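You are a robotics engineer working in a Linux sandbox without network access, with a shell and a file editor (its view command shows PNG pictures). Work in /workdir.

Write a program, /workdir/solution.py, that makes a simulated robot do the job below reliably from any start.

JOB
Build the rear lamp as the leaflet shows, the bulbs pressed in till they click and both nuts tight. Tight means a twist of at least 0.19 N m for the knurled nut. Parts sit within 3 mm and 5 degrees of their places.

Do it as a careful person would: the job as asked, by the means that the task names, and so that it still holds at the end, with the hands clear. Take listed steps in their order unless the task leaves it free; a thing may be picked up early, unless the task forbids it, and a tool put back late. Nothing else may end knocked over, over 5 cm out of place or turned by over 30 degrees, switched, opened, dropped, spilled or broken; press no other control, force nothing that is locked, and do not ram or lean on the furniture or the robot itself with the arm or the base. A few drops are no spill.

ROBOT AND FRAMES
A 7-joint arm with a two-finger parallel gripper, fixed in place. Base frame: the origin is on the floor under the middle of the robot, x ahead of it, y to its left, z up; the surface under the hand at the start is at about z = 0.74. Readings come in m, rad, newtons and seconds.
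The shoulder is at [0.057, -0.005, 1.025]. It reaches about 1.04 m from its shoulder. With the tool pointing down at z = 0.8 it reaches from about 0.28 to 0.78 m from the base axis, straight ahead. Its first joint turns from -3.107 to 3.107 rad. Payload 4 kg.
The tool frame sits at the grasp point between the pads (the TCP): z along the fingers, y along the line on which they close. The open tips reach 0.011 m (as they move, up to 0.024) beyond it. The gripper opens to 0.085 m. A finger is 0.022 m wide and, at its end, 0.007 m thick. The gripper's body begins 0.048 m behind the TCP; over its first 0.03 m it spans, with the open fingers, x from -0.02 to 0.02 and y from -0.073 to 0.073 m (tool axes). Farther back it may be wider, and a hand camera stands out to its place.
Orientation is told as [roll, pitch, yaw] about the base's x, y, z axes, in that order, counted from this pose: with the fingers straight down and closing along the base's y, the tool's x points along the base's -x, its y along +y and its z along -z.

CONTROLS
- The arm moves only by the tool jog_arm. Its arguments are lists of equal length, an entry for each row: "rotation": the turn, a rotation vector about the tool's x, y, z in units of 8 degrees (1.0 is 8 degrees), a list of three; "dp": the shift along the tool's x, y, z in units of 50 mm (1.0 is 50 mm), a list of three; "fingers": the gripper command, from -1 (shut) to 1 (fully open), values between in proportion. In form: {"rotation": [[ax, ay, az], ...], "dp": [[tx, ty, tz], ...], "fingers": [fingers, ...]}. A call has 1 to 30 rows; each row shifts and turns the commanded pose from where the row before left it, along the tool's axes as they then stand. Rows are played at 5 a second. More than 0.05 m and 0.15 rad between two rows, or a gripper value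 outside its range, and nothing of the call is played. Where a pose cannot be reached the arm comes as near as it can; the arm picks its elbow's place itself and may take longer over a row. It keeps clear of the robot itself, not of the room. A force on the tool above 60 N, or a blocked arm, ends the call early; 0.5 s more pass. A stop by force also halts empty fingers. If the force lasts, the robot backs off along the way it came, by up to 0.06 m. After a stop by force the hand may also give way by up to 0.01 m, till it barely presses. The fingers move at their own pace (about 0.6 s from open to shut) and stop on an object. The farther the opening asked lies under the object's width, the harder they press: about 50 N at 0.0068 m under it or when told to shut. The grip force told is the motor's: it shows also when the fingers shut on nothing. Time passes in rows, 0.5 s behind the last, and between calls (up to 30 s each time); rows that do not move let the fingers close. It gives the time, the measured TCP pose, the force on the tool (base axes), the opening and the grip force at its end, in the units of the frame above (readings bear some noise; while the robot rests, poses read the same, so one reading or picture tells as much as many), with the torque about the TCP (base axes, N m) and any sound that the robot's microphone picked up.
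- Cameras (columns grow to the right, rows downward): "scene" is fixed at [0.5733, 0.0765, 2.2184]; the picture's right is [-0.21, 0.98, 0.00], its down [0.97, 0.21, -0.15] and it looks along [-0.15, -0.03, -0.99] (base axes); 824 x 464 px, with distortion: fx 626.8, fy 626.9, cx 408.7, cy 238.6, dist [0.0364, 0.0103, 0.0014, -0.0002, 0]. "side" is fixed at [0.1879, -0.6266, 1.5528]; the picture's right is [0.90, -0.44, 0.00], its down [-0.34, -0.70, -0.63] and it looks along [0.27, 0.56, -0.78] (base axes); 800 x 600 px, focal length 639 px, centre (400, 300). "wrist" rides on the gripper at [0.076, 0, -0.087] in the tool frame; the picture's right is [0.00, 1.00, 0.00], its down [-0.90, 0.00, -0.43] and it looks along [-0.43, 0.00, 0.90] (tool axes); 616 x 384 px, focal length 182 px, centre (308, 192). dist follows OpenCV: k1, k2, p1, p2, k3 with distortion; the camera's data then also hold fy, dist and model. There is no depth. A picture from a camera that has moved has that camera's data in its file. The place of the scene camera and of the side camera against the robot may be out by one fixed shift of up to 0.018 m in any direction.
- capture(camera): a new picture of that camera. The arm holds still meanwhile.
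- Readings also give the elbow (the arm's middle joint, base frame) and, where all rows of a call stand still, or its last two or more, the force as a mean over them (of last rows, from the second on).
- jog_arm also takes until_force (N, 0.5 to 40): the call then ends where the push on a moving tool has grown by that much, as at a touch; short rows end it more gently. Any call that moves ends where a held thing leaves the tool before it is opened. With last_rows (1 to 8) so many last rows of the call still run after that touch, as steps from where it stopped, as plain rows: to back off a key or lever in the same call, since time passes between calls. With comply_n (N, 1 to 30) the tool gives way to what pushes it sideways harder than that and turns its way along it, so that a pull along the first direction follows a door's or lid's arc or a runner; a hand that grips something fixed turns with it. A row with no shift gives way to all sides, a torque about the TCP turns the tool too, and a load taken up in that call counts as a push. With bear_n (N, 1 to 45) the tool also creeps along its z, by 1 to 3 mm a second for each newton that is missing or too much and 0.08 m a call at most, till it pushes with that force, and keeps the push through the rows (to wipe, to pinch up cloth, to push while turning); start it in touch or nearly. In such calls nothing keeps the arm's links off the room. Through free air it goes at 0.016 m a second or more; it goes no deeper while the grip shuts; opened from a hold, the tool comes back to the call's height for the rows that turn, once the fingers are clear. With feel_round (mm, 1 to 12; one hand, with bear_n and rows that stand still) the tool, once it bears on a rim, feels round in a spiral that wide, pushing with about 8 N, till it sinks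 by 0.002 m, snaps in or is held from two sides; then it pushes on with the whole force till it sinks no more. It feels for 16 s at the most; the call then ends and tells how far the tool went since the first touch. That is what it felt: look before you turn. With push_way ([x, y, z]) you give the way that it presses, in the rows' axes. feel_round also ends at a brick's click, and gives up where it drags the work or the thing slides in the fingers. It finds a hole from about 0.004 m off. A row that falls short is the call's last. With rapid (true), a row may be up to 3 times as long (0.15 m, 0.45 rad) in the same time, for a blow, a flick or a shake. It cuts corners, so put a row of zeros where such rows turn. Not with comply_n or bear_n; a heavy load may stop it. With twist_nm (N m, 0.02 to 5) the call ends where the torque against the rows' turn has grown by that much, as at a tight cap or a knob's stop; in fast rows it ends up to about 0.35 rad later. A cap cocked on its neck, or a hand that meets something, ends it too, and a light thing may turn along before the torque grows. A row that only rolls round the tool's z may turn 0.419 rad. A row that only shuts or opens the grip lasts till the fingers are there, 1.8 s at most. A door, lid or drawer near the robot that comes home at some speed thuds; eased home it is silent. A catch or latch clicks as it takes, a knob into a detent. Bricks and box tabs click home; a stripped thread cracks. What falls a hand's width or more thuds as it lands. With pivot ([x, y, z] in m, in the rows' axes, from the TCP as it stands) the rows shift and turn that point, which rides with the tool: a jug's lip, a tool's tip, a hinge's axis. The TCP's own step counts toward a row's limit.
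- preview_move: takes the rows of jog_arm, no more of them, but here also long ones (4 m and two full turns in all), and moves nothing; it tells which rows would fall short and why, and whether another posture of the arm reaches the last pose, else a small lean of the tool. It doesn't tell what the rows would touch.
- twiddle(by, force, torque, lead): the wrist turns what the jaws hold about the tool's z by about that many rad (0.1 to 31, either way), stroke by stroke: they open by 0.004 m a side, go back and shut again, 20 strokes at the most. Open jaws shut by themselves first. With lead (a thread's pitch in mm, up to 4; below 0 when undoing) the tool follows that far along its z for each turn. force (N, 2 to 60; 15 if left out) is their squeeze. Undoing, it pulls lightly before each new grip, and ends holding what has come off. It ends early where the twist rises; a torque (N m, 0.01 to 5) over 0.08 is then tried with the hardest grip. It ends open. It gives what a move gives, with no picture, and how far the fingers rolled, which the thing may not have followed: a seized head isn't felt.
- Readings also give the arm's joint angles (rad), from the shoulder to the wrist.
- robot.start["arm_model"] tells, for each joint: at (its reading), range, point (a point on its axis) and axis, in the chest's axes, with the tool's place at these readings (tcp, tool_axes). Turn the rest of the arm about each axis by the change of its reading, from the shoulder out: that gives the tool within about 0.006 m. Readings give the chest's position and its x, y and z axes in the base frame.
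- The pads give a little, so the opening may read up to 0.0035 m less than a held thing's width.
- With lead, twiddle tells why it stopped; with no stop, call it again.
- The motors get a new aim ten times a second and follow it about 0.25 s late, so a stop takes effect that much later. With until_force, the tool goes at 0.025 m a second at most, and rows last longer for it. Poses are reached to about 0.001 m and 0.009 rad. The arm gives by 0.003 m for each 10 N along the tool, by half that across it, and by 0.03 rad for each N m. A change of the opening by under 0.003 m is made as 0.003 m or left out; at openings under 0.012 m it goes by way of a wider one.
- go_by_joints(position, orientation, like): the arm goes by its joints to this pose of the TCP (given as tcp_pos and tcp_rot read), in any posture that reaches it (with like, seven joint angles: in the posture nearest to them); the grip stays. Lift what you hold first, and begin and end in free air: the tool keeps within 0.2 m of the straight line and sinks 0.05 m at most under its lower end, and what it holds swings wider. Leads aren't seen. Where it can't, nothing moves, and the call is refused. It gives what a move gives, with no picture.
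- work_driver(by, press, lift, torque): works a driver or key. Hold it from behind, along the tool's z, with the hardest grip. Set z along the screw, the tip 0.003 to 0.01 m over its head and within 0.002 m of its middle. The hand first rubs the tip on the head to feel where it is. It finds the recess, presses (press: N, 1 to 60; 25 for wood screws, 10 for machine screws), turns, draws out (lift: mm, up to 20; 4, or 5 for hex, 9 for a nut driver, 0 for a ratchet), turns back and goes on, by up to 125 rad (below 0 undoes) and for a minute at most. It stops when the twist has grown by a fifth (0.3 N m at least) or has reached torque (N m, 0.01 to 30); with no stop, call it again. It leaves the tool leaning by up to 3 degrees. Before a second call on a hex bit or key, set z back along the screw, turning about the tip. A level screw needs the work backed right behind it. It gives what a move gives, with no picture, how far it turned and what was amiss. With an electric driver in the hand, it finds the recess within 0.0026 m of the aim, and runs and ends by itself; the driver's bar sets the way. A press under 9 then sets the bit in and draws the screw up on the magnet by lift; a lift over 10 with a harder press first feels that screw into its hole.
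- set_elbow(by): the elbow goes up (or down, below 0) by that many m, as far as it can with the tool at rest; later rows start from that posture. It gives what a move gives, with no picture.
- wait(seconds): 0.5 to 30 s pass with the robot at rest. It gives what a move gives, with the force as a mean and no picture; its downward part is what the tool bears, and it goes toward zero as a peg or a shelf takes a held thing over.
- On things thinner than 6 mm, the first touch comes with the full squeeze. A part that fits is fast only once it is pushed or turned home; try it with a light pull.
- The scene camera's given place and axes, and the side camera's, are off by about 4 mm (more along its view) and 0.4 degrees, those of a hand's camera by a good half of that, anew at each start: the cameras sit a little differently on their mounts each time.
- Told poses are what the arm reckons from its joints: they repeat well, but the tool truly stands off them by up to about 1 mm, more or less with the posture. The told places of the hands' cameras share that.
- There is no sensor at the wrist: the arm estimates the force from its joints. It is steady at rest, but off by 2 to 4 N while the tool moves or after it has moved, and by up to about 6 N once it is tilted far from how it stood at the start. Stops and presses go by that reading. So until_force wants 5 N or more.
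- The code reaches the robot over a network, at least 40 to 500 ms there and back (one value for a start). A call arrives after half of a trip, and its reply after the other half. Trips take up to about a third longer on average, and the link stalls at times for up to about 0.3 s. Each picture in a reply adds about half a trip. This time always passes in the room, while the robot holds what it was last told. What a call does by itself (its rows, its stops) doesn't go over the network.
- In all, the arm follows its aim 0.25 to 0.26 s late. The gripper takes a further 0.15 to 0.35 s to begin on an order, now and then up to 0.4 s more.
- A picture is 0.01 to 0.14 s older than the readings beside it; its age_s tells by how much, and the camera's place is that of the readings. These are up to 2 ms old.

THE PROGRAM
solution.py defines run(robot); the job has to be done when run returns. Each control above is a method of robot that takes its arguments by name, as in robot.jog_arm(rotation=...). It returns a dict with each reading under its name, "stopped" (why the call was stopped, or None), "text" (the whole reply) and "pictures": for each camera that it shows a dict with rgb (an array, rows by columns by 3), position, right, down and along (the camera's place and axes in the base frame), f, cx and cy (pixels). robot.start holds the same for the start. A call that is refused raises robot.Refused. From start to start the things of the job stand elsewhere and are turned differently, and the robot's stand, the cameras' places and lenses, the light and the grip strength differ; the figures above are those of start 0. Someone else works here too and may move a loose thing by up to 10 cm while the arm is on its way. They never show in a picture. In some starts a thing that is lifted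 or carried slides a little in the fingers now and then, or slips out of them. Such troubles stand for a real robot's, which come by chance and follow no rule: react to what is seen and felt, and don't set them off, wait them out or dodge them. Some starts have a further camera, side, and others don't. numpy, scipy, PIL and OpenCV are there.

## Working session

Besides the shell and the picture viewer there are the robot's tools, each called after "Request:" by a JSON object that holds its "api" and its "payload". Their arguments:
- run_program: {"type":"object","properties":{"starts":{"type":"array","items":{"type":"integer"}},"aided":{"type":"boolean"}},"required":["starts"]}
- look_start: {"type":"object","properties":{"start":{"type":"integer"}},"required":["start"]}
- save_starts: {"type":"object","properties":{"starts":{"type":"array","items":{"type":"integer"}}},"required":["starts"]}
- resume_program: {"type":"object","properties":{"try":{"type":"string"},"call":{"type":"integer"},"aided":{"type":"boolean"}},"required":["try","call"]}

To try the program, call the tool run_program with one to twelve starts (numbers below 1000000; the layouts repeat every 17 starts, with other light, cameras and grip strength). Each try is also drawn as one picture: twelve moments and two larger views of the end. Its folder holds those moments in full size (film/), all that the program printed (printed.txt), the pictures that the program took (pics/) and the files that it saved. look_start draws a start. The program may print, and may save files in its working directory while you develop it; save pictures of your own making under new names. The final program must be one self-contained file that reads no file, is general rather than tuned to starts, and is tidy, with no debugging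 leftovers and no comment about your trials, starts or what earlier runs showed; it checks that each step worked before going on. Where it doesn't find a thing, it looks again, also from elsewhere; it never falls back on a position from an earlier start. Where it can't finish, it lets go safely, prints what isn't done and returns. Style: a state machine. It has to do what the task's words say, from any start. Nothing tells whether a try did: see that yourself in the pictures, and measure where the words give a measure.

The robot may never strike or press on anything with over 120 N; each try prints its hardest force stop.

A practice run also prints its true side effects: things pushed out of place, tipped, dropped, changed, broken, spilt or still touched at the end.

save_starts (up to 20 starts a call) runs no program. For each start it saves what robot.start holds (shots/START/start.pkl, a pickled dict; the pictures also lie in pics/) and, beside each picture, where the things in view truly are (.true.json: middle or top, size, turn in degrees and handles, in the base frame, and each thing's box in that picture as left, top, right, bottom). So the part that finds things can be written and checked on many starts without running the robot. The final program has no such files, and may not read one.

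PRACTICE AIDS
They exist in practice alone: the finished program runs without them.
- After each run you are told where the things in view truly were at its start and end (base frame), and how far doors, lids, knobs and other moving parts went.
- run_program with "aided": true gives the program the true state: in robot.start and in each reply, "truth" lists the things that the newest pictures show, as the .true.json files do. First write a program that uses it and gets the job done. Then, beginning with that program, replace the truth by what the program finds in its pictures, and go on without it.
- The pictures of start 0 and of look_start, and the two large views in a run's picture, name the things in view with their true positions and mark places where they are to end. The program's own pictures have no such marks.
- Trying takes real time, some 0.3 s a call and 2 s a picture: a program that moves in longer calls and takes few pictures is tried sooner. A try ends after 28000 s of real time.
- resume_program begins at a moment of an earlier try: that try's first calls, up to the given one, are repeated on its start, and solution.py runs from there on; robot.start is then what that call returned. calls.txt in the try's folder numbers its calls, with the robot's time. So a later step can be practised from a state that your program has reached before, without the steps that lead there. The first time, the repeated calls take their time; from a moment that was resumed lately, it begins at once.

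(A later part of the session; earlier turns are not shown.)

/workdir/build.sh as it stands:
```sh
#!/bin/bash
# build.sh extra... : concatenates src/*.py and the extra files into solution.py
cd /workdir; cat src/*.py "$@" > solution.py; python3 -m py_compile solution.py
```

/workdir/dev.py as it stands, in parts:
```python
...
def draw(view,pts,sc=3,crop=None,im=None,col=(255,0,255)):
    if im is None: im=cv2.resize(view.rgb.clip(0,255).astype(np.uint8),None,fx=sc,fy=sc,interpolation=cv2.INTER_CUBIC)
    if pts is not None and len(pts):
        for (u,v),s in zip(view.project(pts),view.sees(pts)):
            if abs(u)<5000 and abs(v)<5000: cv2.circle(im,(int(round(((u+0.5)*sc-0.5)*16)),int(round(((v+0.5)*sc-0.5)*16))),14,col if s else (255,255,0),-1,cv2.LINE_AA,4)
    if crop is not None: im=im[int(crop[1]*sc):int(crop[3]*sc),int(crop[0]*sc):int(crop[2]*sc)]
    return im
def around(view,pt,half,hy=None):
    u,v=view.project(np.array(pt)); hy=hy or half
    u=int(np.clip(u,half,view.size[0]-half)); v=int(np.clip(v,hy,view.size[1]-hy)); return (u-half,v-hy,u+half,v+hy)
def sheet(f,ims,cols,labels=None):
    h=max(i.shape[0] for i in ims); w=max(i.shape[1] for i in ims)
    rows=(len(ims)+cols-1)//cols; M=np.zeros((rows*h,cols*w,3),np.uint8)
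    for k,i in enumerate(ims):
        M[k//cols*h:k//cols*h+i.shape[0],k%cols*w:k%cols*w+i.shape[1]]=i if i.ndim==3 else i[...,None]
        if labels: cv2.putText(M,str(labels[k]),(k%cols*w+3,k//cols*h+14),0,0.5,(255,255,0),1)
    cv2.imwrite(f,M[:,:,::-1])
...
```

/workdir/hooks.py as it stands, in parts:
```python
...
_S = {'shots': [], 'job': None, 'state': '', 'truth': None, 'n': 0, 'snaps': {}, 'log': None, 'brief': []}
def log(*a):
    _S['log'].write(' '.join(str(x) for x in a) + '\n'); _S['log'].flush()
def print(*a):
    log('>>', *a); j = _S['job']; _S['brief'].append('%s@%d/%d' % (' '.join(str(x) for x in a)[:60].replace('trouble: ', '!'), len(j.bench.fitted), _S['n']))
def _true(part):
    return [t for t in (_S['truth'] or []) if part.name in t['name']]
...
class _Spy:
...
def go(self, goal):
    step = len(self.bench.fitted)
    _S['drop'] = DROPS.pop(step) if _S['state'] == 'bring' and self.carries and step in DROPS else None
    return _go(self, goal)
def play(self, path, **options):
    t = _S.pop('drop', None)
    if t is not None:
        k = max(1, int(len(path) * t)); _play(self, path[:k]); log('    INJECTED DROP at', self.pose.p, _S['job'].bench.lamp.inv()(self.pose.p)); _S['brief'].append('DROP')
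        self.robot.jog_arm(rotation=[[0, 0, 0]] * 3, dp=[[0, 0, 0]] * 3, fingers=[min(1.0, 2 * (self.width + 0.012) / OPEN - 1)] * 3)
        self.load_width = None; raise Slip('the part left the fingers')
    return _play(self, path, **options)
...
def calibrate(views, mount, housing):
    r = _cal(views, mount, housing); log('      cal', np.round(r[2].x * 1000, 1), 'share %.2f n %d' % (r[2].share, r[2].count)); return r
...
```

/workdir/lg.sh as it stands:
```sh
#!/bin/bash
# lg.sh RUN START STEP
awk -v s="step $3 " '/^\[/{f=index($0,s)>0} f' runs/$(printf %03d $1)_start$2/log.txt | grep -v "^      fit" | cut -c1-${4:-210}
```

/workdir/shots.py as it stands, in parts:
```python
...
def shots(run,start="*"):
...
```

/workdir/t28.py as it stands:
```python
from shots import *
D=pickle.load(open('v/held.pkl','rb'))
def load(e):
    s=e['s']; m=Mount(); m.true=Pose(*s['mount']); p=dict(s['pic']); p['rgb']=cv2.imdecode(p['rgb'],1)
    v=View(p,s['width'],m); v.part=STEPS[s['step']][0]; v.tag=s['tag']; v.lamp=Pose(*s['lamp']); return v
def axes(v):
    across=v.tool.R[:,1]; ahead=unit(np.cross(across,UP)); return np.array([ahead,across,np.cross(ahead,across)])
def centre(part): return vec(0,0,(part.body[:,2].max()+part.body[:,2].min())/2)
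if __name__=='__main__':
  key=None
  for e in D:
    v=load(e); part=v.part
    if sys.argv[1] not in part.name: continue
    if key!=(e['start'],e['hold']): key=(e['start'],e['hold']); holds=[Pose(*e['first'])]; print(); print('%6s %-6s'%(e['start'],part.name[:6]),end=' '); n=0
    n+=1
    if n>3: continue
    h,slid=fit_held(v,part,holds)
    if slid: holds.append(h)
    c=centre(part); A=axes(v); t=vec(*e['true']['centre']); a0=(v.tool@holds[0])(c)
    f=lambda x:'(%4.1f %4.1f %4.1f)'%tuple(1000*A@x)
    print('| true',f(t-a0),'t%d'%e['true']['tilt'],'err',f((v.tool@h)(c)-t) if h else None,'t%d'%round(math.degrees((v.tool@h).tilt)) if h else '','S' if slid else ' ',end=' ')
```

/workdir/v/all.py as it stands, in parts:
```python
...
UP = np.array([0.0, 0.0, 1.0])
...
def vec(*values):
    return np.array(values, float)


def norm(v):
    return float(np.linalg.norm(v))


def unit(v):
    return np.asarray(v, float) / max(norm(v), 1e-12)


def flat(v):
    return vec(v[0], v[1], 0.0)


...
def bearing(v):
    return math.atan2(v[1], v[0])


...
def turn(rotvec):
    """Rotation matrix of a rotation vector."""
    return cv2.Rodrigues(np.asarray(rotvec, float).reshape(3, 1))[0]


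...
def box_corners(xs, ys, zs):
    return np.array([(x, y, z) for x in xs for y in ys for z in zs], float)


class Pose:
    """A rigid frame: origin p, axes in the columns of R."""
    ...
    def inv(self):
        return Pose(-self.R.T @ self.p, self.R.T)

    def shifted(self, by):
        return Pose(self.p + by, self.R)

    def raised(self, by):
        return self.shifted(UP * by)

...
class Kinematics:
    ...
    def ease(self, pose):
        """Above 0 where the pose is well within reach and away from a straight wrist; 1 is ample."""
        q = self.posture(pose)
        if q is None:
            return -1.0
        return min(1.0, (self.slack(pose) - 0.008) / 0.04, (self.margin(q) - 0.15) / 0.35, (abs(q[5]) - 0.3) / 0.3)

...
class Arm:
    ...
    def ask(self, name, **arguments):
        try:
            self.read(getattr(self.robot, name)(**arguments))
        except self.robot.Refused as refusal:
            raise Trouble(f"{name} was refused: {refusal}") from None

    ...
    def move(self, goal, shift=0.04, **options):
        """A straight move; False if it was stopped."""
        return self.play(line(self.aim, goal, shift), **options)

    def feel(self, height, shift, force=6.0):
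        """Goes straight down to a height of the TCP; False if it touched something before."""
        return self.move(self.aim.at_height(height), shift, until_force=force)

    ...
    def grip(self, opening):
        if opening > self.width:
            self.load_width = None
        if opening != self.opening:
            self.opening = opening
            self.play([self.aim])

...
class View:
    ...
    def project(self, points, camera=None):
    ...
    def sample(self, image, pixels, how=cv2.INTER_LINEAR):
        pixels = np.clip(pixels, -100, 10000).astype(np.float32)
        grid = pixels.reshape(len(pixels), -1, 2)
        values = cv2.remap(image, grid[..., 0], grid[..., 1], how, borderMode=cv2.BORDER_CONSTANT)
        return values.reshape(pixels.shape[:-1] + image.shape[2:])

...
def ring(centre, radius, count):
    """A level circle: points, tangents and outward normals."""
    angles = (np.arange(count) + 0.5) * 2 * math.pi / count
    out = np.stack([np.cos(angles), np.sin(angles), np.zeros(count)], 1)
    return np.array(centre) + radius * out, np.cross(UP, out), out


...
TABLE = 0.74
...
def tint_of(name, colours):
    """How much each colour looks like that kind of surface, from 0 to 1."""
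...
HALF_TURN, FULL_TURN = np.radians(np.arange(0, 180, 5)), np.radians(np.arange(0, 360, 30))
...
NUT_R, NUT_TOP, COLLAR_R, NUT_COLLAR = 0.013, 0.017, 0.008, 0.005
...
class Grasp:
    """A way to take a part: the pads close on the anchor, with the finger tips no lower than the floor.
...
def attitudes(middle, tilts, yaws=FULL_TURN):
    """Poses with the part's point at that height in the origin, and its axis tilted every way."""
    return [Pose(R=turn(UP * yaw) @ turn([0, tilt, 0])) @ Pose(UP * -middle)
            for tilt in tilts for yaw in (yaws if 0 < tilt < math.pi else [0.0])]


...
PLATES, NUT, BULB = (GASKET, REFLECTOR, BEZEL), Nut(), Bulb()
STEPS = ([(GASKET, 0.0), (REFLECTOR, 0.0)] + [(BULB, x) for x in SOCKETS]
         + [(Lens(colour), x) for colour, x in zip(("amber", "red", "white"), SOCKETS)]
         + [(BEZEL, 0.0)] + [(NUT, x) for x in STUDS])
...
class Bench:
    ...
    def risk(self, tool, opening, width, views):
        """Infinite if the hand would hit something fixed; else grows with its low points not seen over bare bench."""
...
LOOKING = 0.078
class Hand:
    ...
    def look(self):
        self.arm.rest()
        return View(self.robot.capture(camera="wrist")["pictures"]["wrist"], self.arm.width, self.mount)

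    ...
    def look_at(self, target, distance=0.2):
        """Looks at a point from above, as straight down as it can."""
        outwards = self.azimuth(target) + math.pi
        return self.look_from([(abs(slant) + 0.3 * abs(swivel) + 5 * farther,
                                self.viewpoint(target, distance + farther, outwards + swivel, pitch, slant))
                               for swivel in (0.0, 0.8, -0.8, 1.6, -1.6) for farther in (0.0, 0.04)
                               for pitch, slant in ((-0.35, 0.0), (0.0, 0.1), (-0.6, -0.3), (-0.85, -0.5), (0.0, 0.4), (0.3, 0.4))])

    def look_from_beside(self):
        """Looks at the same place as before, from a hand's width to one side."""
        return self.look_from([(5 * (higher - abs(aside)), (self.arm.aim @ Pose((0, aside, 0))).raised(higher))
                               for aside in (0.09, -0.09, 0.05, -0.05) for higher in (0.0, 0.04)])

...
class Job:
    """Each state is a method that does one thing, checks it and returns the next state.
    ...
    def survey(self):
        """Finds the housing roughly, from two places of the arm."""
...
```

```bash
cd /workdir && python3 t40.py 2>&1 | tail -70; ./lg.sh 29 74 9 | head -60
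```

```text
69 156 tilt 0 yaw -33.0 [471, 226, 225, 437] err [1.2 0.5 0.5] axis 0 0.4s
69 164 tilt 0 yaw -32.0 [479, 252, 230, 463] err [ 1.2 -0.6  0.5] axis 0 0.4s
69 171 tilt 0 yaw -7.0 [477, 256, 230, 462] err [0.7 0.5 0.5] axis 180 0.4s
71 142 tilt 0 yaw 81.0 [473, 232, 231, 443] err [ 0.6 -0.9  0.7] axis 0 0.4s
71 142 tilt 0 yaw -32.0 [445, 382, 229, 416] err [ 0.3 -1.1  0.6] axis 0 0.4s
71 149 tilt 90 yaw 56.0 [227, 201, 221, 190] err [-2.4  1.3 -4.4] axis 0 0.4s
71 149 tilt 0 yaw -32.0 [476, 255, 229, 459] err [ 0.4 -0.1  0.6] axis 0 0.4s
71 160 tilt 90 yaw 56.0 [191, 179, 216, 184] err [-0.6  0.9  0.1] axis -100 0.4s
71 168 tilt 90 yaw 132.0 [237, 185, 229, 239] err [-1.7  0.5 -4.5] axis -86 0.4s
71 183 tilt 90 yaw 133.0 [234, 172, 230, 231] err [ 0.  -1.5 -4.4] axis 0 0.4s
71 187 tilt 90 yaw 133.0 [235, 176, 230, 234] err [ 0.4 -1.1 -4.5] axis 0 0.4s
71 193 tilt 0 yaw 66.0 [470, 240, 237, 448] err [ 0.2 -1.2  0.5] axis 0 0.4s
72 129 tilt 0 yaw -165.0 [474, 251, 230, 461] err [0.6 0.6 0.5] axis 180 0.4s
72 138 tilt 0 yaw 144.0 [414, 378, 224, 388] err [-0.1 -0.4  0.5] axis 0 0.4s
72 138 tilt 90 yaw -50.0 [299, 192, 237, 310] err [-0.5  0.2 -4.5] axis -89 0.4s
72 140 tilt 0 yaw 144.0 [479, 258, 231, 475] err [ 0.1 -0.1  0.5] axis 0 0.4s
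72 140 tilt 90 yaw -50.0 [226, 321, 223, 239] err [ 5.7  3.1 -2.4] axis -161 0.4s
73 115 tilt 0 yaw -33.0 [408, 188, 201, 401] err [ 0.6 -1.   0.6] axis 0 0.4s
73 122 tilt 0 yaw -23.0 [479, 269, 231, 474] err [-1.1 -0.7  0.5] axis 0 0.4s
73 130 tilt 0 yaw -27.0 [478, 262, 231, 472] err [-0.2 -0.6  0.5] axis 180 0.4s
73 137 tilt 0 yaw -63.0 [480, 273, 231, 476] err [ 0.2 -0.8  0.5] axis 0 0.4s
74 144 tilt 0 yaw 87.0 [471, 244, 231, 453] err [ 1.2 -1.3  0.6] axis 0 0.4s
74 151 tilt 0 yaw 84.0 [476, 245, 231, 454] err [ 1.1 -1.6  0.6] axis 0 0.4s
74 160 tilt 0 yaw -96.0 [480, 266, 231, 469] err [ 0.6 -1.1  0.5] axis 0 0.4s
74 167 tilt 0 yaw -103.0 [480, 257, 231, 470] err [ 0.6 -1.3  0.5] axis 180 0.4s
74 174 tilt 0 yaw -77.0 [482, 262, 231, 472] err [ 0.8 -0.7  0.6] axis 0 0.4s
74 189 tilt 0 yaw 101.0 [479, 265, 231, 472] err [ 0.6 -1.3  0.5] axis 0 0.4s
74 204 tilt 0 yaw 105.0 [479, 272, 231, 473] err [-0.1 -1.7  0.5] axis 0 0.4s
74 219 tilt 0 yaw 105.0 [480, 262, 231, 472] err [ 0.7 -1.6  0.5] axis 0 0.4s
74 234 tilt 0 yaw 104.0 [480, 261, 231, 474] err [ 0.7 -1.4  0.5] axis 0 0.4s
74 249 tilt 0 yaw 105.0 [480, 271, 231, 478] err [ 0.8 -1.5  0.5] axis 0 0.4s
74 309 tilt 0 yaw 105.0 [480, 260, 231, 473] err [ 0.8 -1.4  0.5] axis 0 0.4s
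74 324 tilt 0 yaw 105.0 [479, 268, 231, 474] err [ 1.  -2.1  0.6] axis 180 0.4s
76 135 tilt 0 yaw 31.0 [475, 241, 230, 459] err [0.1 0.5 0.5] axis 180 0.4s
76 143 tilt 0 yaw -87.0 [476, 245, 230, 461] err [0.8 0.3 0.5] axis 0 0.4s
76 150 tilt 0 yaw -35.0 [477, 253, 231, 466] err [0.5 0.2 0.6] axis 0 0.4s
77 163 tilt 0 yaw -42.0 [419, 382, 225, 407] err [ 0.3 -0.1  0.5] axis 0 0.4s
77 163 tilt 0 yaw 138.0 [472, 239, 230, 455] err [0.2 0.  0.5] axis 0 0.4s
77 165 tilt 0 yaw -42.0 [472, 237, 230, 450] err [0.9 0.2 0.5] axis 180 0.4s
77 165 tilt 0 yaw 138.0 [481, 253, 237, 470] err [0.5 0.3 0.6] axis 0 0.4s
79 158 tilt 0 yaw 122.0 [479, 257, 231, 470] err [ 0.6 -1.   0.6] axis 180 0.4s
79 166 tilt 0 yaw 13.0 [467, 261, 233, 466] err [ 0.1 -0.4  0.7] axis 0 0.4s
80 291 tilt 0 yaw -77.0 [436, 433, 234, 427] err [ 1.5 -0.   0.5] axis 0 0.4s
80 299 tilt 0 yaw -162.0 [482, 272, 231, 479] err [0.  0.  0.5] axis 0 0.4s
80 305 tilt 0 yaw -162.0 [479, 273, 231, 475] err [0.2 0.5 0.5] axis 180 0.4s
82 147 tilt 0 yaw -5.0 [480, 264, 231, 473] err [ 1.8 -1.7  0.5] axis 0 0.4s
82 154 tilt 0 yaw 8.0 [479, 266, 230, 474] err [ 1.3 -2.1  0.5] axis 0 0.4s
82 166 tilt 0 yaw -61.0 [479, 257, 230, 465] err [ 0.5 -2.   0.5] axis 0 0.4s
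83 147 tilt 0 yaw -98.0 [397, 186, 197, 387] err [ 0.3 -0.6  0.6] axis 0 0.4s
83 155 tilt 0 yaw -169.0 [478, 265, 230, 468] err [0.3 0.1 0.5] axis 0 0.4s
84 129 tilt 0 yaw -104.0 [477, 258, 231, 470] err [-1.4 -0.3  0.5] axis 0 0.4s
84 138 tilt 90 yaw 132.0 [171, 169, 225, 166] err [-1.4  0.7  0. ] axis -135 0.4s
84 143 tilt 90 yaw 132.0 [176, 171, 224, 170] err [-1.8  1.5  0.1] axis -145 0.4s
84 171 tilt 0 yaw -58.0 [475, 247, 231, 458] err [-1.5 -0.2  0.6] axis 0 0.4s
84 179 tilt 0 yaw 119.0 [479, 267, 240, 475] err [-1.4 -0.4  0.5] axis 0 0.4s
84 192 tilt 90 yaw 30.0 [135, 153, 219, 165] err [-1.7 -0.5 -0. ] axis -58 0.4s
84 235 tilt 90 yaw 30.0 [127, 158, 218, 158] err [-0.8  0.  -0.1] axis -59 0.4s
[find] step 9 call 630 shot 142 t=911 p=[0.432 0.402 0.869] q=[ 0.8  0.7 -0.1  1.4  0.1  1.   1.5]
    found nut [0.5791 0.0978 0.7471] tilt 0.00 [([0.304, 0.348, 0.748], 0), ([0.578, 0.099, 0.748], 0)] cpu 1.3
[plan] step 9 call 639 shot 146 t=922 p=[ 0.543 -0.002  0.865] q=[ 0.3  0.6  0.5  1.7 -0.3  0.9  0.5]
    grasp 18 cost 0.00 risk 0.00 ease 1.00 pitch 0.00 w 0.026/0.044 rest None plates 0 cpu 0.5
[take] step 9 call 639 shot 146 t=922 p=[ 0.543 -0.002  0.865] q=[ 0.3  0.6  0.5  1.7 -0.3  0.9  0.5]
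[bring] step 9 call 652 shot 148 t=940 p=[0.579 0.098 0.799] q=[ 0.7  1.   1.   1.6 -0.9  1.1 -1.6]
    INJECTED DROP at [0.5795 0.0986 0.818 ] [-0.2892  0.1101  0.0462]
>> trouble: the part left the fingers
[recover] step 9 call 654 shot 148 t=941 p=[0.58  0.099 0.818] q=[ 0.7  1.   1.   1.5 -0.9  1.1 -1.6]
      #655 jog_arm t=945 p=[0.5797, 0.0981, 0.7808] F=[-0.5, -1.4, 2.5] T=[0.3, 0.01, 0.2] w=0.0232/0 stop='touch' heard=None 
[check] step 9 call 657 shot 148 t=947 p=[0.579 0.1   0.841] q=[ 0.7  0.9  1.   1.5 -0.8  1.2 -1.7]
>> trouble: the nut is not in its place
[recover] step 9 call 667 shot 151 t=960 p=[0.409 0.371 0.888] q=[ 1.   0.6  0.3  1.5 -0.2  1.   0.4]
[find] step 9 call 668 shot 151 t=962 p=[0.409 0.372 0.938] q=[ 1.   0.6  0.4  1.5 -0.2  1.2  0.4]
    found nut [0.5796 0.0972 0.7472] tilt 0.00 [([0.304, 0.348, 0.748], 0), ([0.579, 0.099, 0.748], 0)] cpu 0.4
[plan] step 9 call 675 shot 153 t=970 p=[0.542 0.    0.864] q=[ 0.3  0.6  0.5  1.7 -0.4  0.9  0.5]
    grasp 18 cost 0.00 risk 0.00 ease 1.00 pitch 0.00 w 0.026/0.044 rest None plates 0 cpu 0.5
[take] step 9 call 675 shot 153 t=970 p=[0.542 0.    0.864] q=[ 0.3  0.6  0.5  1.7 -0.4  0.9  0.5]
[bring] step 9 call 688 shot 155 t=988 p=[0.58  0.098 0.8  ] q=[ 0.7  1.   1.   1.5 -0.9  1.1 -1.6]
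      held [-0.  -0.  21.2] now [ 0.  -0.   3.4] 0.1 SLID TRUE [ 1.3 -0.9  2.9] 0
    lined up [125.3   0.7  39.3 151.3  15.7  39.3]
[insert] step 9 call 696 shot 156 t=1001 p=[0.364 0.469 0.844] q=[ 1.2  0.8  0.4  1.4 -0.3  1.   0. ]
      height 39.3 (enough 32.0)
      #697 jog_arm t=1004 p=[0.3638, 0.4701, 0.8346] F=[0.2, -0.3, 2.8] T=[0.23, 0.11, 0.04] w=0.0252/16 stop='touch' heard=None 
      height 30.0 (enough 32.0)
[run_down] step 9 call 697 shot 156 t=1004 p=[0.364 0.47  0.835] q=[ 1.2  0.8  0.4  1.4 -0.4  1.   0.1]
      #698 twiddle t=1067 p=[0.3638, 0.4703, 0.8337] F=[0.5, -1.1, 1.7] T=[0.35, 0.17, -0.03] w=0.0379/0 stop='' heard=None 15.708
      #699 twiddle t=1126 p=[0.3642, 0.4698, 0.8332] F=[-0.8, -0.3, -0.1] T=[0.21, -0.11, 0.09] w=0.0379/0 stop='' heard=None 12.566
      #700 twiddle t=1172 p=[0.3635, 0.4724, 0.8364] F=[0.9, -0.4, 1.9] T=[0.13, 0.12, 0.0] w=0.0000/42 stop='the grip shut on nothing' heard=None 6.283
[check] step 9 call 702 shot 156 t=1175 p=[0.363 0.472 0.897] q=[ 0.9  0.7 -0.2  1.3  0.1  1.1 -0.3]
    seen [ 0.4 -1.6  5.8] 0.009 run_down_further
    true [[81.9, 128.8, -23.8, 0], [125.8, 0.1, 32.2, 0]]
[run_down_further] step 9 call 704 shot 157 t=1176 p=[0.363 0.472 0.896] q=[ 0.9  0.7 -0.2  1.3  0.1  1.1 -0.3]
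      #711 twiddle t=1255 p=[0.3641, 0.4697, 0.8286] F=[1.3, 0.6, 0.9] T=[-0.01, 0.28, 0.04] w=0.0379/0 stop='the twist at the wrist rose to the torque asked for' heard=None 14.765
[check] step 9 call 713 shot 157 t=1258 p=[0.364 0.469 0.889] q=[ 1.1  0.7  0.2  1.3 -0.2  1.1 -1.5]
    seen [-0.1 -0.  -0.7] 0.002 end_step
    true [[81.9, 128.8, -23.8, 0], [125.8, 0.1, 30.2, 0]]
```

```bash
cd /workdir && cat > t42.py <<'E'
from t28 import *
ims=[];L=[]
for e in pickle.load(open('v/nuts.pkl','rb')):
    t=e['true']
    if t['tilt']>10 or e['i'] in (156,164):
        for k in 'ab':
            v=load(dict(s=e[k])); ims.append(draw(v,None,6,around(v,t['centre'],20))); L.append('%d.%d%s t%d y%d'%(e['start'],e['i'],k,t['tilt'],t['yaw']))
sheet('v/a.png',ims,6,L); print(t)
E
python3 t42.py; grep -h -A4 "^\[run_down\]" runs/028_start5[89]/log.txt | cut -c1-200
```

```text
{'name': 'knurled nut', 'centre': [0.53, 0.204, 0.753], 'size': [0.026, 0.026, 0.017], 'yaw': 30.0, 'tilt': 90, 'foot_top_z': [0.737, 0.768]}
[run_down] step 9 call 453 shot 102 t=768 p=[0.293 0.541 0.832] q=[ 0.8  1.  -0.8  1.2  0.8  1.2 -0.3]
      #454 twiddle t=832 p=[0.2933, 0.5404, 0.8292] F=[0.9, 0.8, 0.0] T=[-0.16, 0.07, 0.01] w=0.0381/0 stop='' heard=None 15.882
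      #455 twiddle t=904 p=[0.2937, 0.5409, 0.8279] F=[0.2, 1.2, -1.2] T=[-0.27, 0.0, -0.03] w=0.0381/0 stop='' heard=None 15.708
      #456 twiddle t=933 p=[0.2934, 0.5403, 0.8287] F=[0.5, 1.9, -1.6] T=[-0.33, 0.01, 0.0] w=0.0381/0 stop='' heard=None 3.403
[check] step 9 call 458 shot 102 t=936 p=[0.293 0.541 0.889] q=[ 1.1  0.8 -0.2  1.2  0.1  1.2 -0.4]
--
[run_down] step 10 call 486 shot 109 t=979 p=[0.47  0.364 0.831] q=[ 0.6  0.8 -0.2  1.4  0.1  0.9 -0.1]
      #487 twiddle t=1042 p=[0.4705, 0.364, 0.8288] F=[-0.1, 0.5, -0.7] T=[-0.16, -0.03, 0.04] w=0.0381/0 stop='' heard=None 16.057
      #488 twiddle t=1102 p=[0.4701, 0.3642, 0.8277] F=[0.0, 1.1, -1.9] T=[-0.16, -0.12, 0.03] w=0.0381/0 stop='' heard=None 12.566
      #489 twiddle t=1144 p=[0.4701, 0.364, 0.8277] F=[0.5, 0.2, -1.5] T=[-0.21, -0.11, 0.08] w=0.0381/0 stop='' heard=None 6.37
[check] step 10 call 491 shot 109 t=1147 p=[0.47  0.364 0.888] q=[ 0.7  0.7 -0.1  1.4  0.   1.1 -0.4]
--
[run_down] step 9 call 443 shot 93 t=764 p=[0.54  0.475 0.831] q=[ 1.1  1.2  1.   0.8 -0.9  1.5 -2. ]
      #444 twiddle t=824 p=[0.5408, 0.4752, 0.8288] F=[-1.4, 0.3, 1.0] T=[0.04, 0.15, 0.14] w=0.0387/0 stop='' heard=None 13.265
      #445 twiddle t=896 p=[0.5403, 0.4751, 0.8274] F=[-1.1, -1.8, 0.8] T=[0.33, -0.05, 0.31] w=0.0387/0 stop='' heard=None 15.708
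      #446 twiddle t=928 p=[0.5405, 0.476, 0.8261] F=[-0.3, 1.0, -0.4] T=[-0.1, 0.15, 0.1] w=0.0387/0 stop='' heard=None 6.021
[check] step 9 call 448 shot 93 t=931 p=[0.541 0.475 0.886] q=[ 0.9  1.   0.4  0.7 -0.4  1.5 -2.6]
--
[run_down] step 10 call 480 shot 100 t=979 p=[0.541 0.225 0.831] q=[ 0.6  0.8  0.4  1.5 -0.3  0.9 -1.8]
      #481 twiddle t=1040 p=[0.5403, 0.2245, 0.8292] F=[-1.4, -0.3, 0.9] T=[0.2, -0.13, 0.01] w=0.0385/0 stop='' heard=None 13.963
      #482 twiddle t=1114 p=[0.5411, 0.2246, 0.8274] F=[-2.5, -0.2, 0.5] T=[-0.02, -0.07, 0.21] w=0.0385/0 stop='' heard=None 15.708
      #483 twiddle t=1145 p=[0.5407, 0.2246, 0.8271] F=[-0.4, -0.4, 0.6] T=[-0.01, 0.01, 0.1] w=0.0385/0 stop='' heard=None 5.323
[check] step 10 call 485 shot 100 t=1148 p=[0.54  0.225 0.887] q=[ 0.8  0.7  0.6  1.5 -0.4  1.1 -2.1]
```

View /workdir/v/a.png

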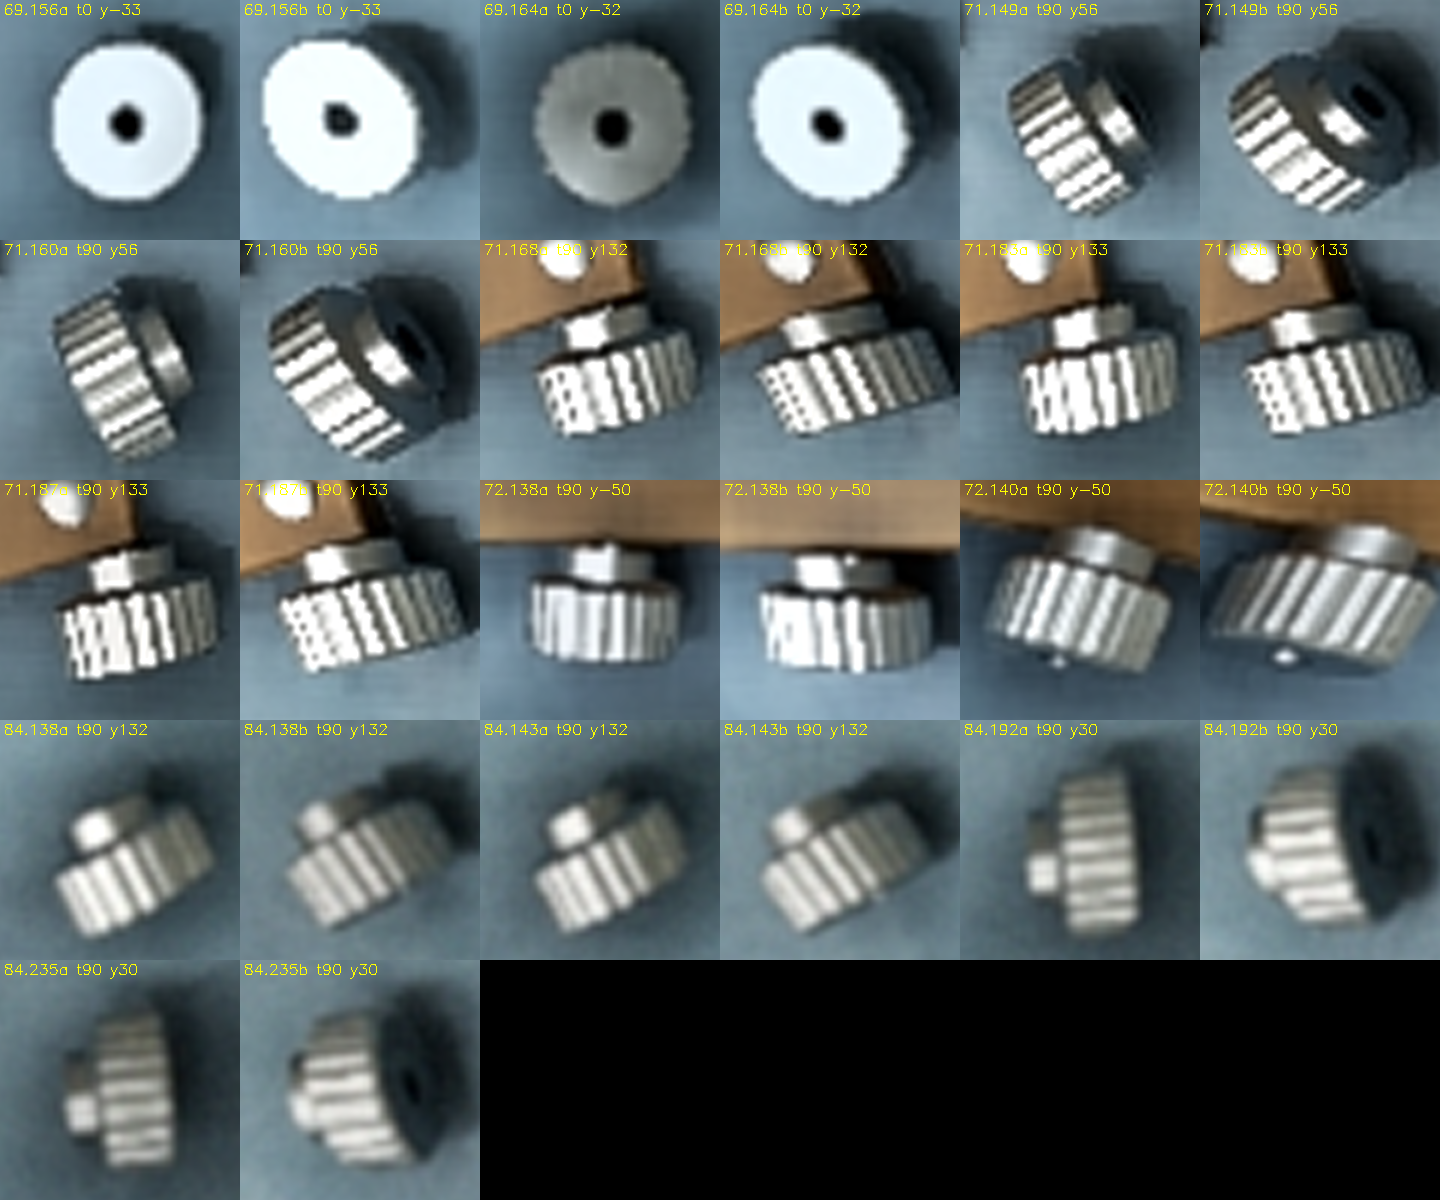

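```bash
cd /workdir && grep -ho "\], [0-9]\+)" runs/02[0-9]_*/log.txt | sort | uniq -c | sort -k1 -n -r | head -5; python3 - <<'E'
import pickle,glob,collections
C=collections.Counter()
for f in glob.glob('/workdir/runs/0[12]*/shots.pkl'):
    try: S=pickle.load(open(f,'rb'))
    except Exception as e: continue
    seen=set()
    for s in S:
        if isinstance(s,dict) and s.get('truth') and s['tag'].startswith('find'):
            for t in s['truth']:
                if 'nut' in t['name'] and t['tilt']>3: seen.add((t['tilt'],round(t['centre'][2],3)))
    if seen: print(f,seen)
E
cat > t43.py <<'E'
from t28 import *
import time
def shell(profile,count=24):
    P=[];N=[]
    for (r0,z0),(r1,z1) in zip(profile,profile[1:]):
        k=math.ceil(math.hypot(r1-r0,z1-z0)/0.0025)
        for t in (np.arange(k)+0.5)/k:
            r,z=r0+(r1-r0)*t,z0+(z1-z0)*t
            p,_,out=ring((0,0,z),r,count); P.append(p); N.append((out*(z1-z0)-UP*(r1-r0))/k*2*math.pi*r/count)
    return np.vstack(P),np.vstack(N)
PTS,NRM=shell([(0.003,0),(0.0075,0),(0.0075,0.0045),(0.013,0.007),(0.013,0.017),(0.003,0.017)])
def cover(views,pose,shifts):
    up=NRM@pose.R[2]>0.42*np.linalg.norm(NRM,axis=1); pts=PTS[up]; tot=0; area=0
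    for v,grey in views:
        s=unit(pose.inv()(v.camera.p))
        behind=(s[2]>0.01)&(pts[:,2]<0.007)&(np.linalg.norm(pts[:,:2]+np.outer(0.007-pts[:,2],s[:2])/max(s[2],0.01),axis=1)<NUT_R)
        w=np.maximum(NRM[up]@s,0)*~behind
        tot=tot+v.sample(grey,v.project(pose(pts)+shifts[:,None]))@w; area+=w.sum()
    return tot*1e6/len(views),area*1e6/len(views)
GRID=box_corners(range(-3,4),range(-3,4),(0,))
def search(views,c,tilts=(0,0.9,1.57,math.pi)):
    views=[(v,(2*tint_of('grey',v.soft)-1)*v.open) for v in views]; out=[]
    for tilt in tilts:
        best=[]
        for A in attitudes(0.011,(tilt,),np.radians(np.arange(0,360,10))):
            pose=A.shifted(flat(c)+UP*(TABLE-A(PTS)[:,2].min()))
            for step in (0.0025,0.0007):
                s,a=cover(views,pose,GRID*step); pose=pose.shifted(GRID[s.argmax()]*step)
            best.append((s.max(),a,pose))
        b=max(best,key=lambda o:o[0]); opp=max([o[0] for o in best if flat(o[2].R[:,2])@flat(b[2].R[:,2])<0],default=0)
        out.append((*b,opp))
    return out
if __name__=='__main__':
  ims=[];L=[]
  for e in pickle.load(open(sys.argv[1],'rb')):
    V=[load(dict(s=e[k])) for k in 'ab']; t=e['true']; t0=time.time()
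    out=search(V,vec(*t['centre'])+(0.003,-0.003,0)); b=max(out,key=lambda o:o[0])
    print(e['start'],e['i'],'tilt',t['tilt'],'yaw',t['yaw'],' '.join('%d/%d'%o[:2] for o in out),'opp %d'%b[3],'err',((b[2]((0,0,0.0085))-t['centre'])*1000).round(1),'axis',round(math.degrees(bearing(b[2].R[:,2]))),'%.1fs'%(time.time()-t0))
    if t['tilt']>10:
        up=NRM@b[2].R[2]>0.42*np.linalg.norm(NRM,axis=1)
        for v in V: ims.append(draw(v,b[2](PTS[up]),6,around(v,t['centre'],20))); L.append('%d.%d t%d'%(e['start'],e['i'],t['tilt']))
  sheet('v/a.png',ims[:36],6,L)
E
python3 t43.py v/nuts.pkl
```

```text
    821 ], 0)
    427 ], 85)
    177 ], 180)
    117 ], 90)
     30 ], 97)
/workdir/runs/029_start71/shots.pkl {(90, 0.753)}
/workdir/runs/029_start72/shots.pkl {(8, 0.749), (90, 0.753)}
/workdir/runs/029_start84/shots.pkl {(90, 0.753)}
/workdir/runs/029_start74/shots.pkl {(16, 0.815)}
69 156 tilt 0 yaw -33.0 471/479 430/511 264/272 422/475 opp 0 err [1.2 0.9 0.5] axis 0 0.1s
69 164 tilt 0 yaw -32.0 480/480 481/513 273/273 456/476 opp 457 err [-1.3 -1.2  2.6] axis 20 0.1s
69 171 tilt 0 yaw -7.0 478/479 471/510 272/272 458/475 opp 0 err [1.2 0.2 0.5] axis 0 0.1s
71 142 tilt 0 yaw 81.0 471/481 442/512 272/273 422/477 opp 0 err [ 0.5 -1.2  0.5] axis 0 0.1s
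71 142 tilt 0 yaw -32.0 447/448 403/470 254/256 396/438 opp 0 err [ 0.5 -1.2  0.5] axis 0 0.2s
71 149 tilt 90 yaw 56.0 229/456 230/434 237/260 187/448 opp 215 err [ 0.2 -1.  -0.1] axis 150 0.1s
71 149 tilt 0 yaw -32.0 477/482 463/515 272/273 449/478 opp 0 err [ 0.5 -0.5  0.5] axis 0 0.2s
71 160 tilt 90 yaw 56.0 192/479 212/473 253/272 180/473 opp 214 err [ 0.2 -1.7 -0.1] axis 150 0.3s
71 168 tilt 90 yaw 132.0 238/464 264/485 259/261 230/455 opp 260 err [ 2.5  2.4 -2.4] axis -130 0.1s
71 183 tilt 90 yaw 133.0 235/481 252/490 269/272 225/477 opp 220 err [ 1.  -0.7 -0.1] axis -140 0.1s
71 187 tilt 90 yaw 133.0 234/479 253/504 266/270 229/474 opp 221 err [ 1.   0.  -0.1] axis -140 0.1s
71 193 tilt 0 yaw 66.0 470/480 446/503 271/272 435/475 opp 0 err [ 0.5 -1.2  0.5] axis 0 0.2s
72 129 tilt 0 yaw -165.0 473/482 465/511 271/274 450/478 opp 0 err [0.5 0.2 0.5] axis 0 0.1s
72 138 tilt 0 yaw 144.0 418/423 356/468 237/241 381/409 opp 0 err [-0.2 -0.5  0.5] axis 0 0.2s
72 138 tilt 90 yaw -50.0 301/479 329/480 267/270 312/476 opp 320 err [ 1.1  2.1 -2.4] axis -130 0.2s
72 140 tilt 0 yaw 144.0 480/481 476/514 272/273 472/477 opp 0 err [-0.2  0.2  0.5] axis 0 0.1s
72 140 tilt 90 yaw -50.0 226/437 282/487 241/241 232/424 opp 252 err [-1.6 -3.1 -2.4] axis 80 0.1s
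73 115 tilt 0 yaw -33.0 409/481 411/512 234/273 396/476 opp 390 err [-3.1 -1.2  2.6] axis 20 0.1s
73 122 tilt 0 yaw -23.0 480/480 496/511 273/273 471/477 opp 475 err [-3.7 -1.5  2.6] axis 30 0.2s
73 130 tilt 0 yaw -27.0 478/481 484/512 273/274 468/478 opp 476 err [-3.7 -1.5  2.6] axis 30 0.2s
73 137 tilt 0 yaw -63.0 481/481 505/531 273/273 472/477 opp 480 err [-4.7  0.2  2.6] axis 0 0.3s
74 144 tilt 0 yaw 87.0 474/479 458/511 271/272 447/476 opp 0 err [ 1.2 -1.2  0.5] axis 0 0.2s
74 151 tilt 0 yaw 84.0 476/481 462/509 272/273 447/477 opp 0 err [ 1.2 -1.6  0.5] axis 0 0.1s
74 160 tilt 0 yaw -96.0 480/481 487/513 273/273 464/476 opp 469 err [-2.2 -2.7  2.6] axis 50 0.1s
74 167 tilt 0 yaw -103.0 481/481 490/520 273/273 468/477 opp 471 err [-2.6 -2.6  2.6] axis 30 0.1s
74 174 tilt 0 yaw -77.0 482/484 479/513 274/274 466/481 opp 0 err [ 0.5 -0.5  0.5] axis 0 0.1s
74 189 tilt 0 yaw 101.0 480/480 497/512 273/273 469/477 opp 476 err [-2.8 -1.5  2.6] axis 10 0.1s
74 204 tilt 0 yaw 105.0 480/480 494/510 273/273 467/476 opp 478 err [-3.1 -1.9  2.6] axis 20 0.2s
74 219 tilt 0 yaw 105.0 481/481 491/510 273/273 467/477 opp 477 err [-2.  -1.9  2.6] axis 20 0.1s
74 234 tilt 0 yaw 104.0 481/481 502/520 273/273 469/478 opp 478 err [-3.3 -0.5  2.6] axis 0 0.1s
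74 249 tilt 0 yaw 105.0 481/481 505/525 273/274 473/478 opp 482 err [-2.1 -0.2  2.6] axis -10 0.1s
74 309 tilt 0 yaw 105.0 481/481 494/525 273/273 470/478 opp 474 err [-2.1 -0.2  2.6] axis -10 0.1s
74 324 tilt 0 yaw 105.0 481/481 498/520 273/273 470/477 opp 480 err [-2.2 -1.6  2.6] axis 0 0.1s
76 135 tilt 0 yaw 31.0 476/478 463/508 271/271 449/472 opp 0 err [0.5 0.2 0.5] axis 0 0.1s
76 143 tilt 0 yaw -87.0 477/477 472/511 271/271 449/473 opp 0 err [0.5 0.2 0.5] axis 0 0.1s
76 150 tilt 0 yaw -35.0 479/479 480/514 272/272 461/475 opp 462 err [-2.2  0.2  2.6] axis 0 0.1s
77 163 tilt 0 yaw -42.0 423/425 374/449 239/242 400/410 opp 0 err [0.5 0.2 0.5] axis 0 0.1s
77 163 tilt 0 yaw 138.0 472/481 462/514 271/273 445/476 opp 0 err [0.5 0.2 0.5] axis 0 0.1s
77 165 tilt 0 yaw -42.0 469/481 457/514 271/273 438/477 opp 0 err [1.2 0.2 0.5] axis 0 0.2s
77 165 tilt 0 yaw 138.0 482/484 462/517 273/275 461/481 opp 0 err [0.5 0.2 0.5] axis 0 0.1s
79 158 tilt 0 yaw 122.0 480/483 477/512 273/274 466/480 opp 0 err [ 0.5 -1.2  0.5] axis 0 0.1s
79 166 tilt 0 yaw 13.0 467/479 460/517 270/271 460/475 opp 0 err [-0.2 -0.5  0.5] axis 0 0.1s
80 291 tilt 0 yaw -77.0 439/440 426/533 251/251 420/427 opp 0 err [1.9 0.2 0.5] axis 0 0.1s
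80 299 tilt 0 yaw -162.0 483/483 497/509 274/274 477/479 opp 490 err [-1.5  2.4  2.6] axis -50 0.1s
80 305 tilt 0 yaw -162.0 480/480 506/526 273/273 471/476 opp 483 err [-0.2  3.1  2.6] axis -70 0.2s
82 147 tilt 0 yaw -5.0 480/480 494/525 273/273 470/477 opp 474 err [-0.3  0.8  2.6] axis -40 0.1s
82 154 tilt 0 yaw 8.0 480/480 493/511 273/273 467/476 opp 474 err [-2.1 -0.9  2.6] axis -10 0.1s
82 166 tilt 0 yaw -61.0 479/480 482/525 273/273 461/476 opp 466 err [0.5 1.5 2.6] axis -90 0.1s
83 147 tilt 0 yaw -98.0 397/481 389/510 230/272 380/477 opp 0 err [ 0.5 -0.5  0.5] axis 0 0.1s
83 155 tilt 0 yaw -169.0 479/479 484/513 272/272 465/474 opp 467 err [-1.5 -2.   2.6] axis 50 0.1s
84 129 tilt 0 yaw -104.0 478/481 482/514 272/272 465/477 opp 458 err [-4.   0.2  2.6] axis 0 0.1s
84 138 tilt 90 yaw 132.0 169/480 182/473 256/271 165/476 opp 196 err [-0.8  0.  -0.1] axis -140 0.1s
84 143 tilt 90 yaw 132.0 177/476 189/473 257/268 167/470 opp 199 err [-0.8  0.  -0.1] axis -140 0.1s
84 171 tilt 0 yaw -58.0 476/478 470/510 271/272 450/474 opp 0 err [-1.3 -0.5  0.5] axis 0 0.1s
84 179 tilt 0 yaw 119.0 480/480 491/514 273/273 471/476 opp 477 err [-4.  -2.7  2.6] axis 50 0.1s
84 192 tilt 90 yaw 30.0 137/484 170/481 250/270 161/479 opp 180 err [-1.4 -0.1 -0.1] axis -60 0.1s
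84 235 tilt 90 yaw 30.0 126/480 165/466 246/266 154/475 opp 174 err [-0.7 -0.1 -0.1] axis -60 0.1s
```

View /workdir/v/a.png

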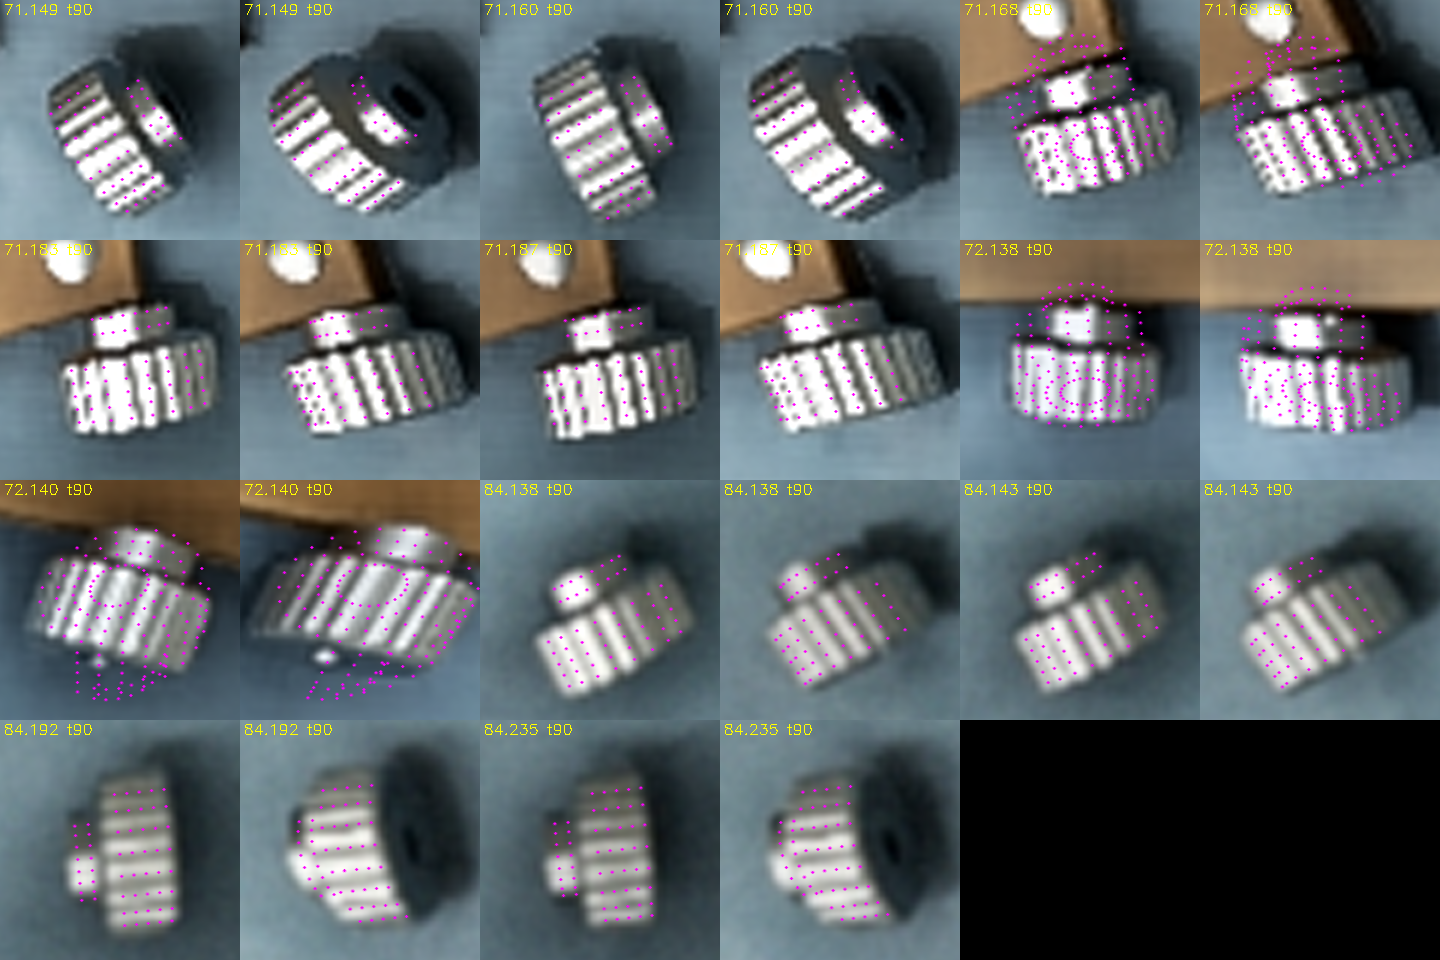

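```bash
cd /workdir && cat > exp/nutdrill.py <<'E'

def run(robot):
    _S['log'] = open('log.txt', 'w'); job = _S['job'] = Job(_Spy(robot, dict(robot.start))); hand, arm = job.hand, job.arm
    rng = np.random.default_rng(zlib.crc32(bytes(np.asarray(robot.start['pictures']['scene']['rgb'][::50, ::50]).ravel())))
    out = []
    try:
        job.survey(); job.calibrate(); job.bench.fitted = []
        nuts = [vec(*t['centre']) for t in robot.start['truth'] if 'nut' in t['name']]
        job.bench.fitted = STEPS[:9]
        for k in range(16):
            try:
                at = nuts[k % len(nuts)]
                _S['state'] = 'find'; arm.grip(LOOKING)
                v = hand.look_at(flat(at) + UP * (TABLE + 0.01) + vec(*rng.normal(size=2) * 0.015, 0))
                if not v: continue
                hand.look_from_beside()
                T = [t for t in _true(NUT) if all(norm(vec(*t['centre']) - o) > 0.01 for o in nuts if o is not at)]
                if not T: continue
                t = min(T, key=lambda t: norm(vec(*t['centre']) - at)); c = vec(*t['centre']); nuts[k % len(nuts)] = c
                out.append((t['tilt'], round(c[2], 3)))
                if c[2] < 0.73: continue
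                _S['state'] = 'take'
                yaws = [math.radians(t['yaw']) + math.pi / 2 + j * math.pi for j in (0, 1)] if 20 < t['tilt'] < 160 else FULL_TURN
                G = [Grasp(c, TABLE + 0.003, y, p, 0.026, 0.009, abs(p)) for y in yaws for p in (0.0, -0.3, 0.3, -0.6)]
                job.bench.fitted = []
                G = [(g.cost + job.bench.risk(g.tool, g.opening, g.width, [v]) - job.kin.ease(g.tool), i, g) for i, g in enumerate(G) if job.kin.ease(g.tool) > 0]
                job.bench.fitted = STEPS[:9]
                if not G: continue
                g = min(G)[2]; arm.opening = g.opening
                hand.go(g.tool.raised(0.05)); hand.look(); arm.feel(g.tool.p[2], 0.005, 7.0); arm.grip(0.02)
                h = rng.uniform(0.02, 0.09); arm.move(arm.aim.raised(h), 0.02)
                home = job.bench.lamp((np.clip(job.bench.lamp.inv()(c)[0], -0.3, 0.1), 0.1, 0))
                way = flat(home - c) * 0.5 + vec(*rng.normal(size=2) * 0.01, 0)
                arm.move(Pose(arm.aim.p + way, turn(vec(*rng.normal(size=2) * 0.25, 0)) @ arm.aim.R))
                arm.opening = 0.05; arm.play([arm.aim.raised(0.01 * j) for j in range(1, 5)]); arm.ask('wait', seconds=2.0)
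                nuts[k % len(nuts)] = c + way
            except Trouble as e: log('trouble', e); arm.move(arm.aim.raised(0.05))
    except BaseException: log(traceback.format_exc()); builtins.print(traceback.format_exc()[-600:])
    finally:
        pickle.dump(_S['shots'], open('shots.pkl', 'wb')); builtins.print(out)
E
./build.sh hooks.py exp/nutdrill.py
```

```text
(no output)
```

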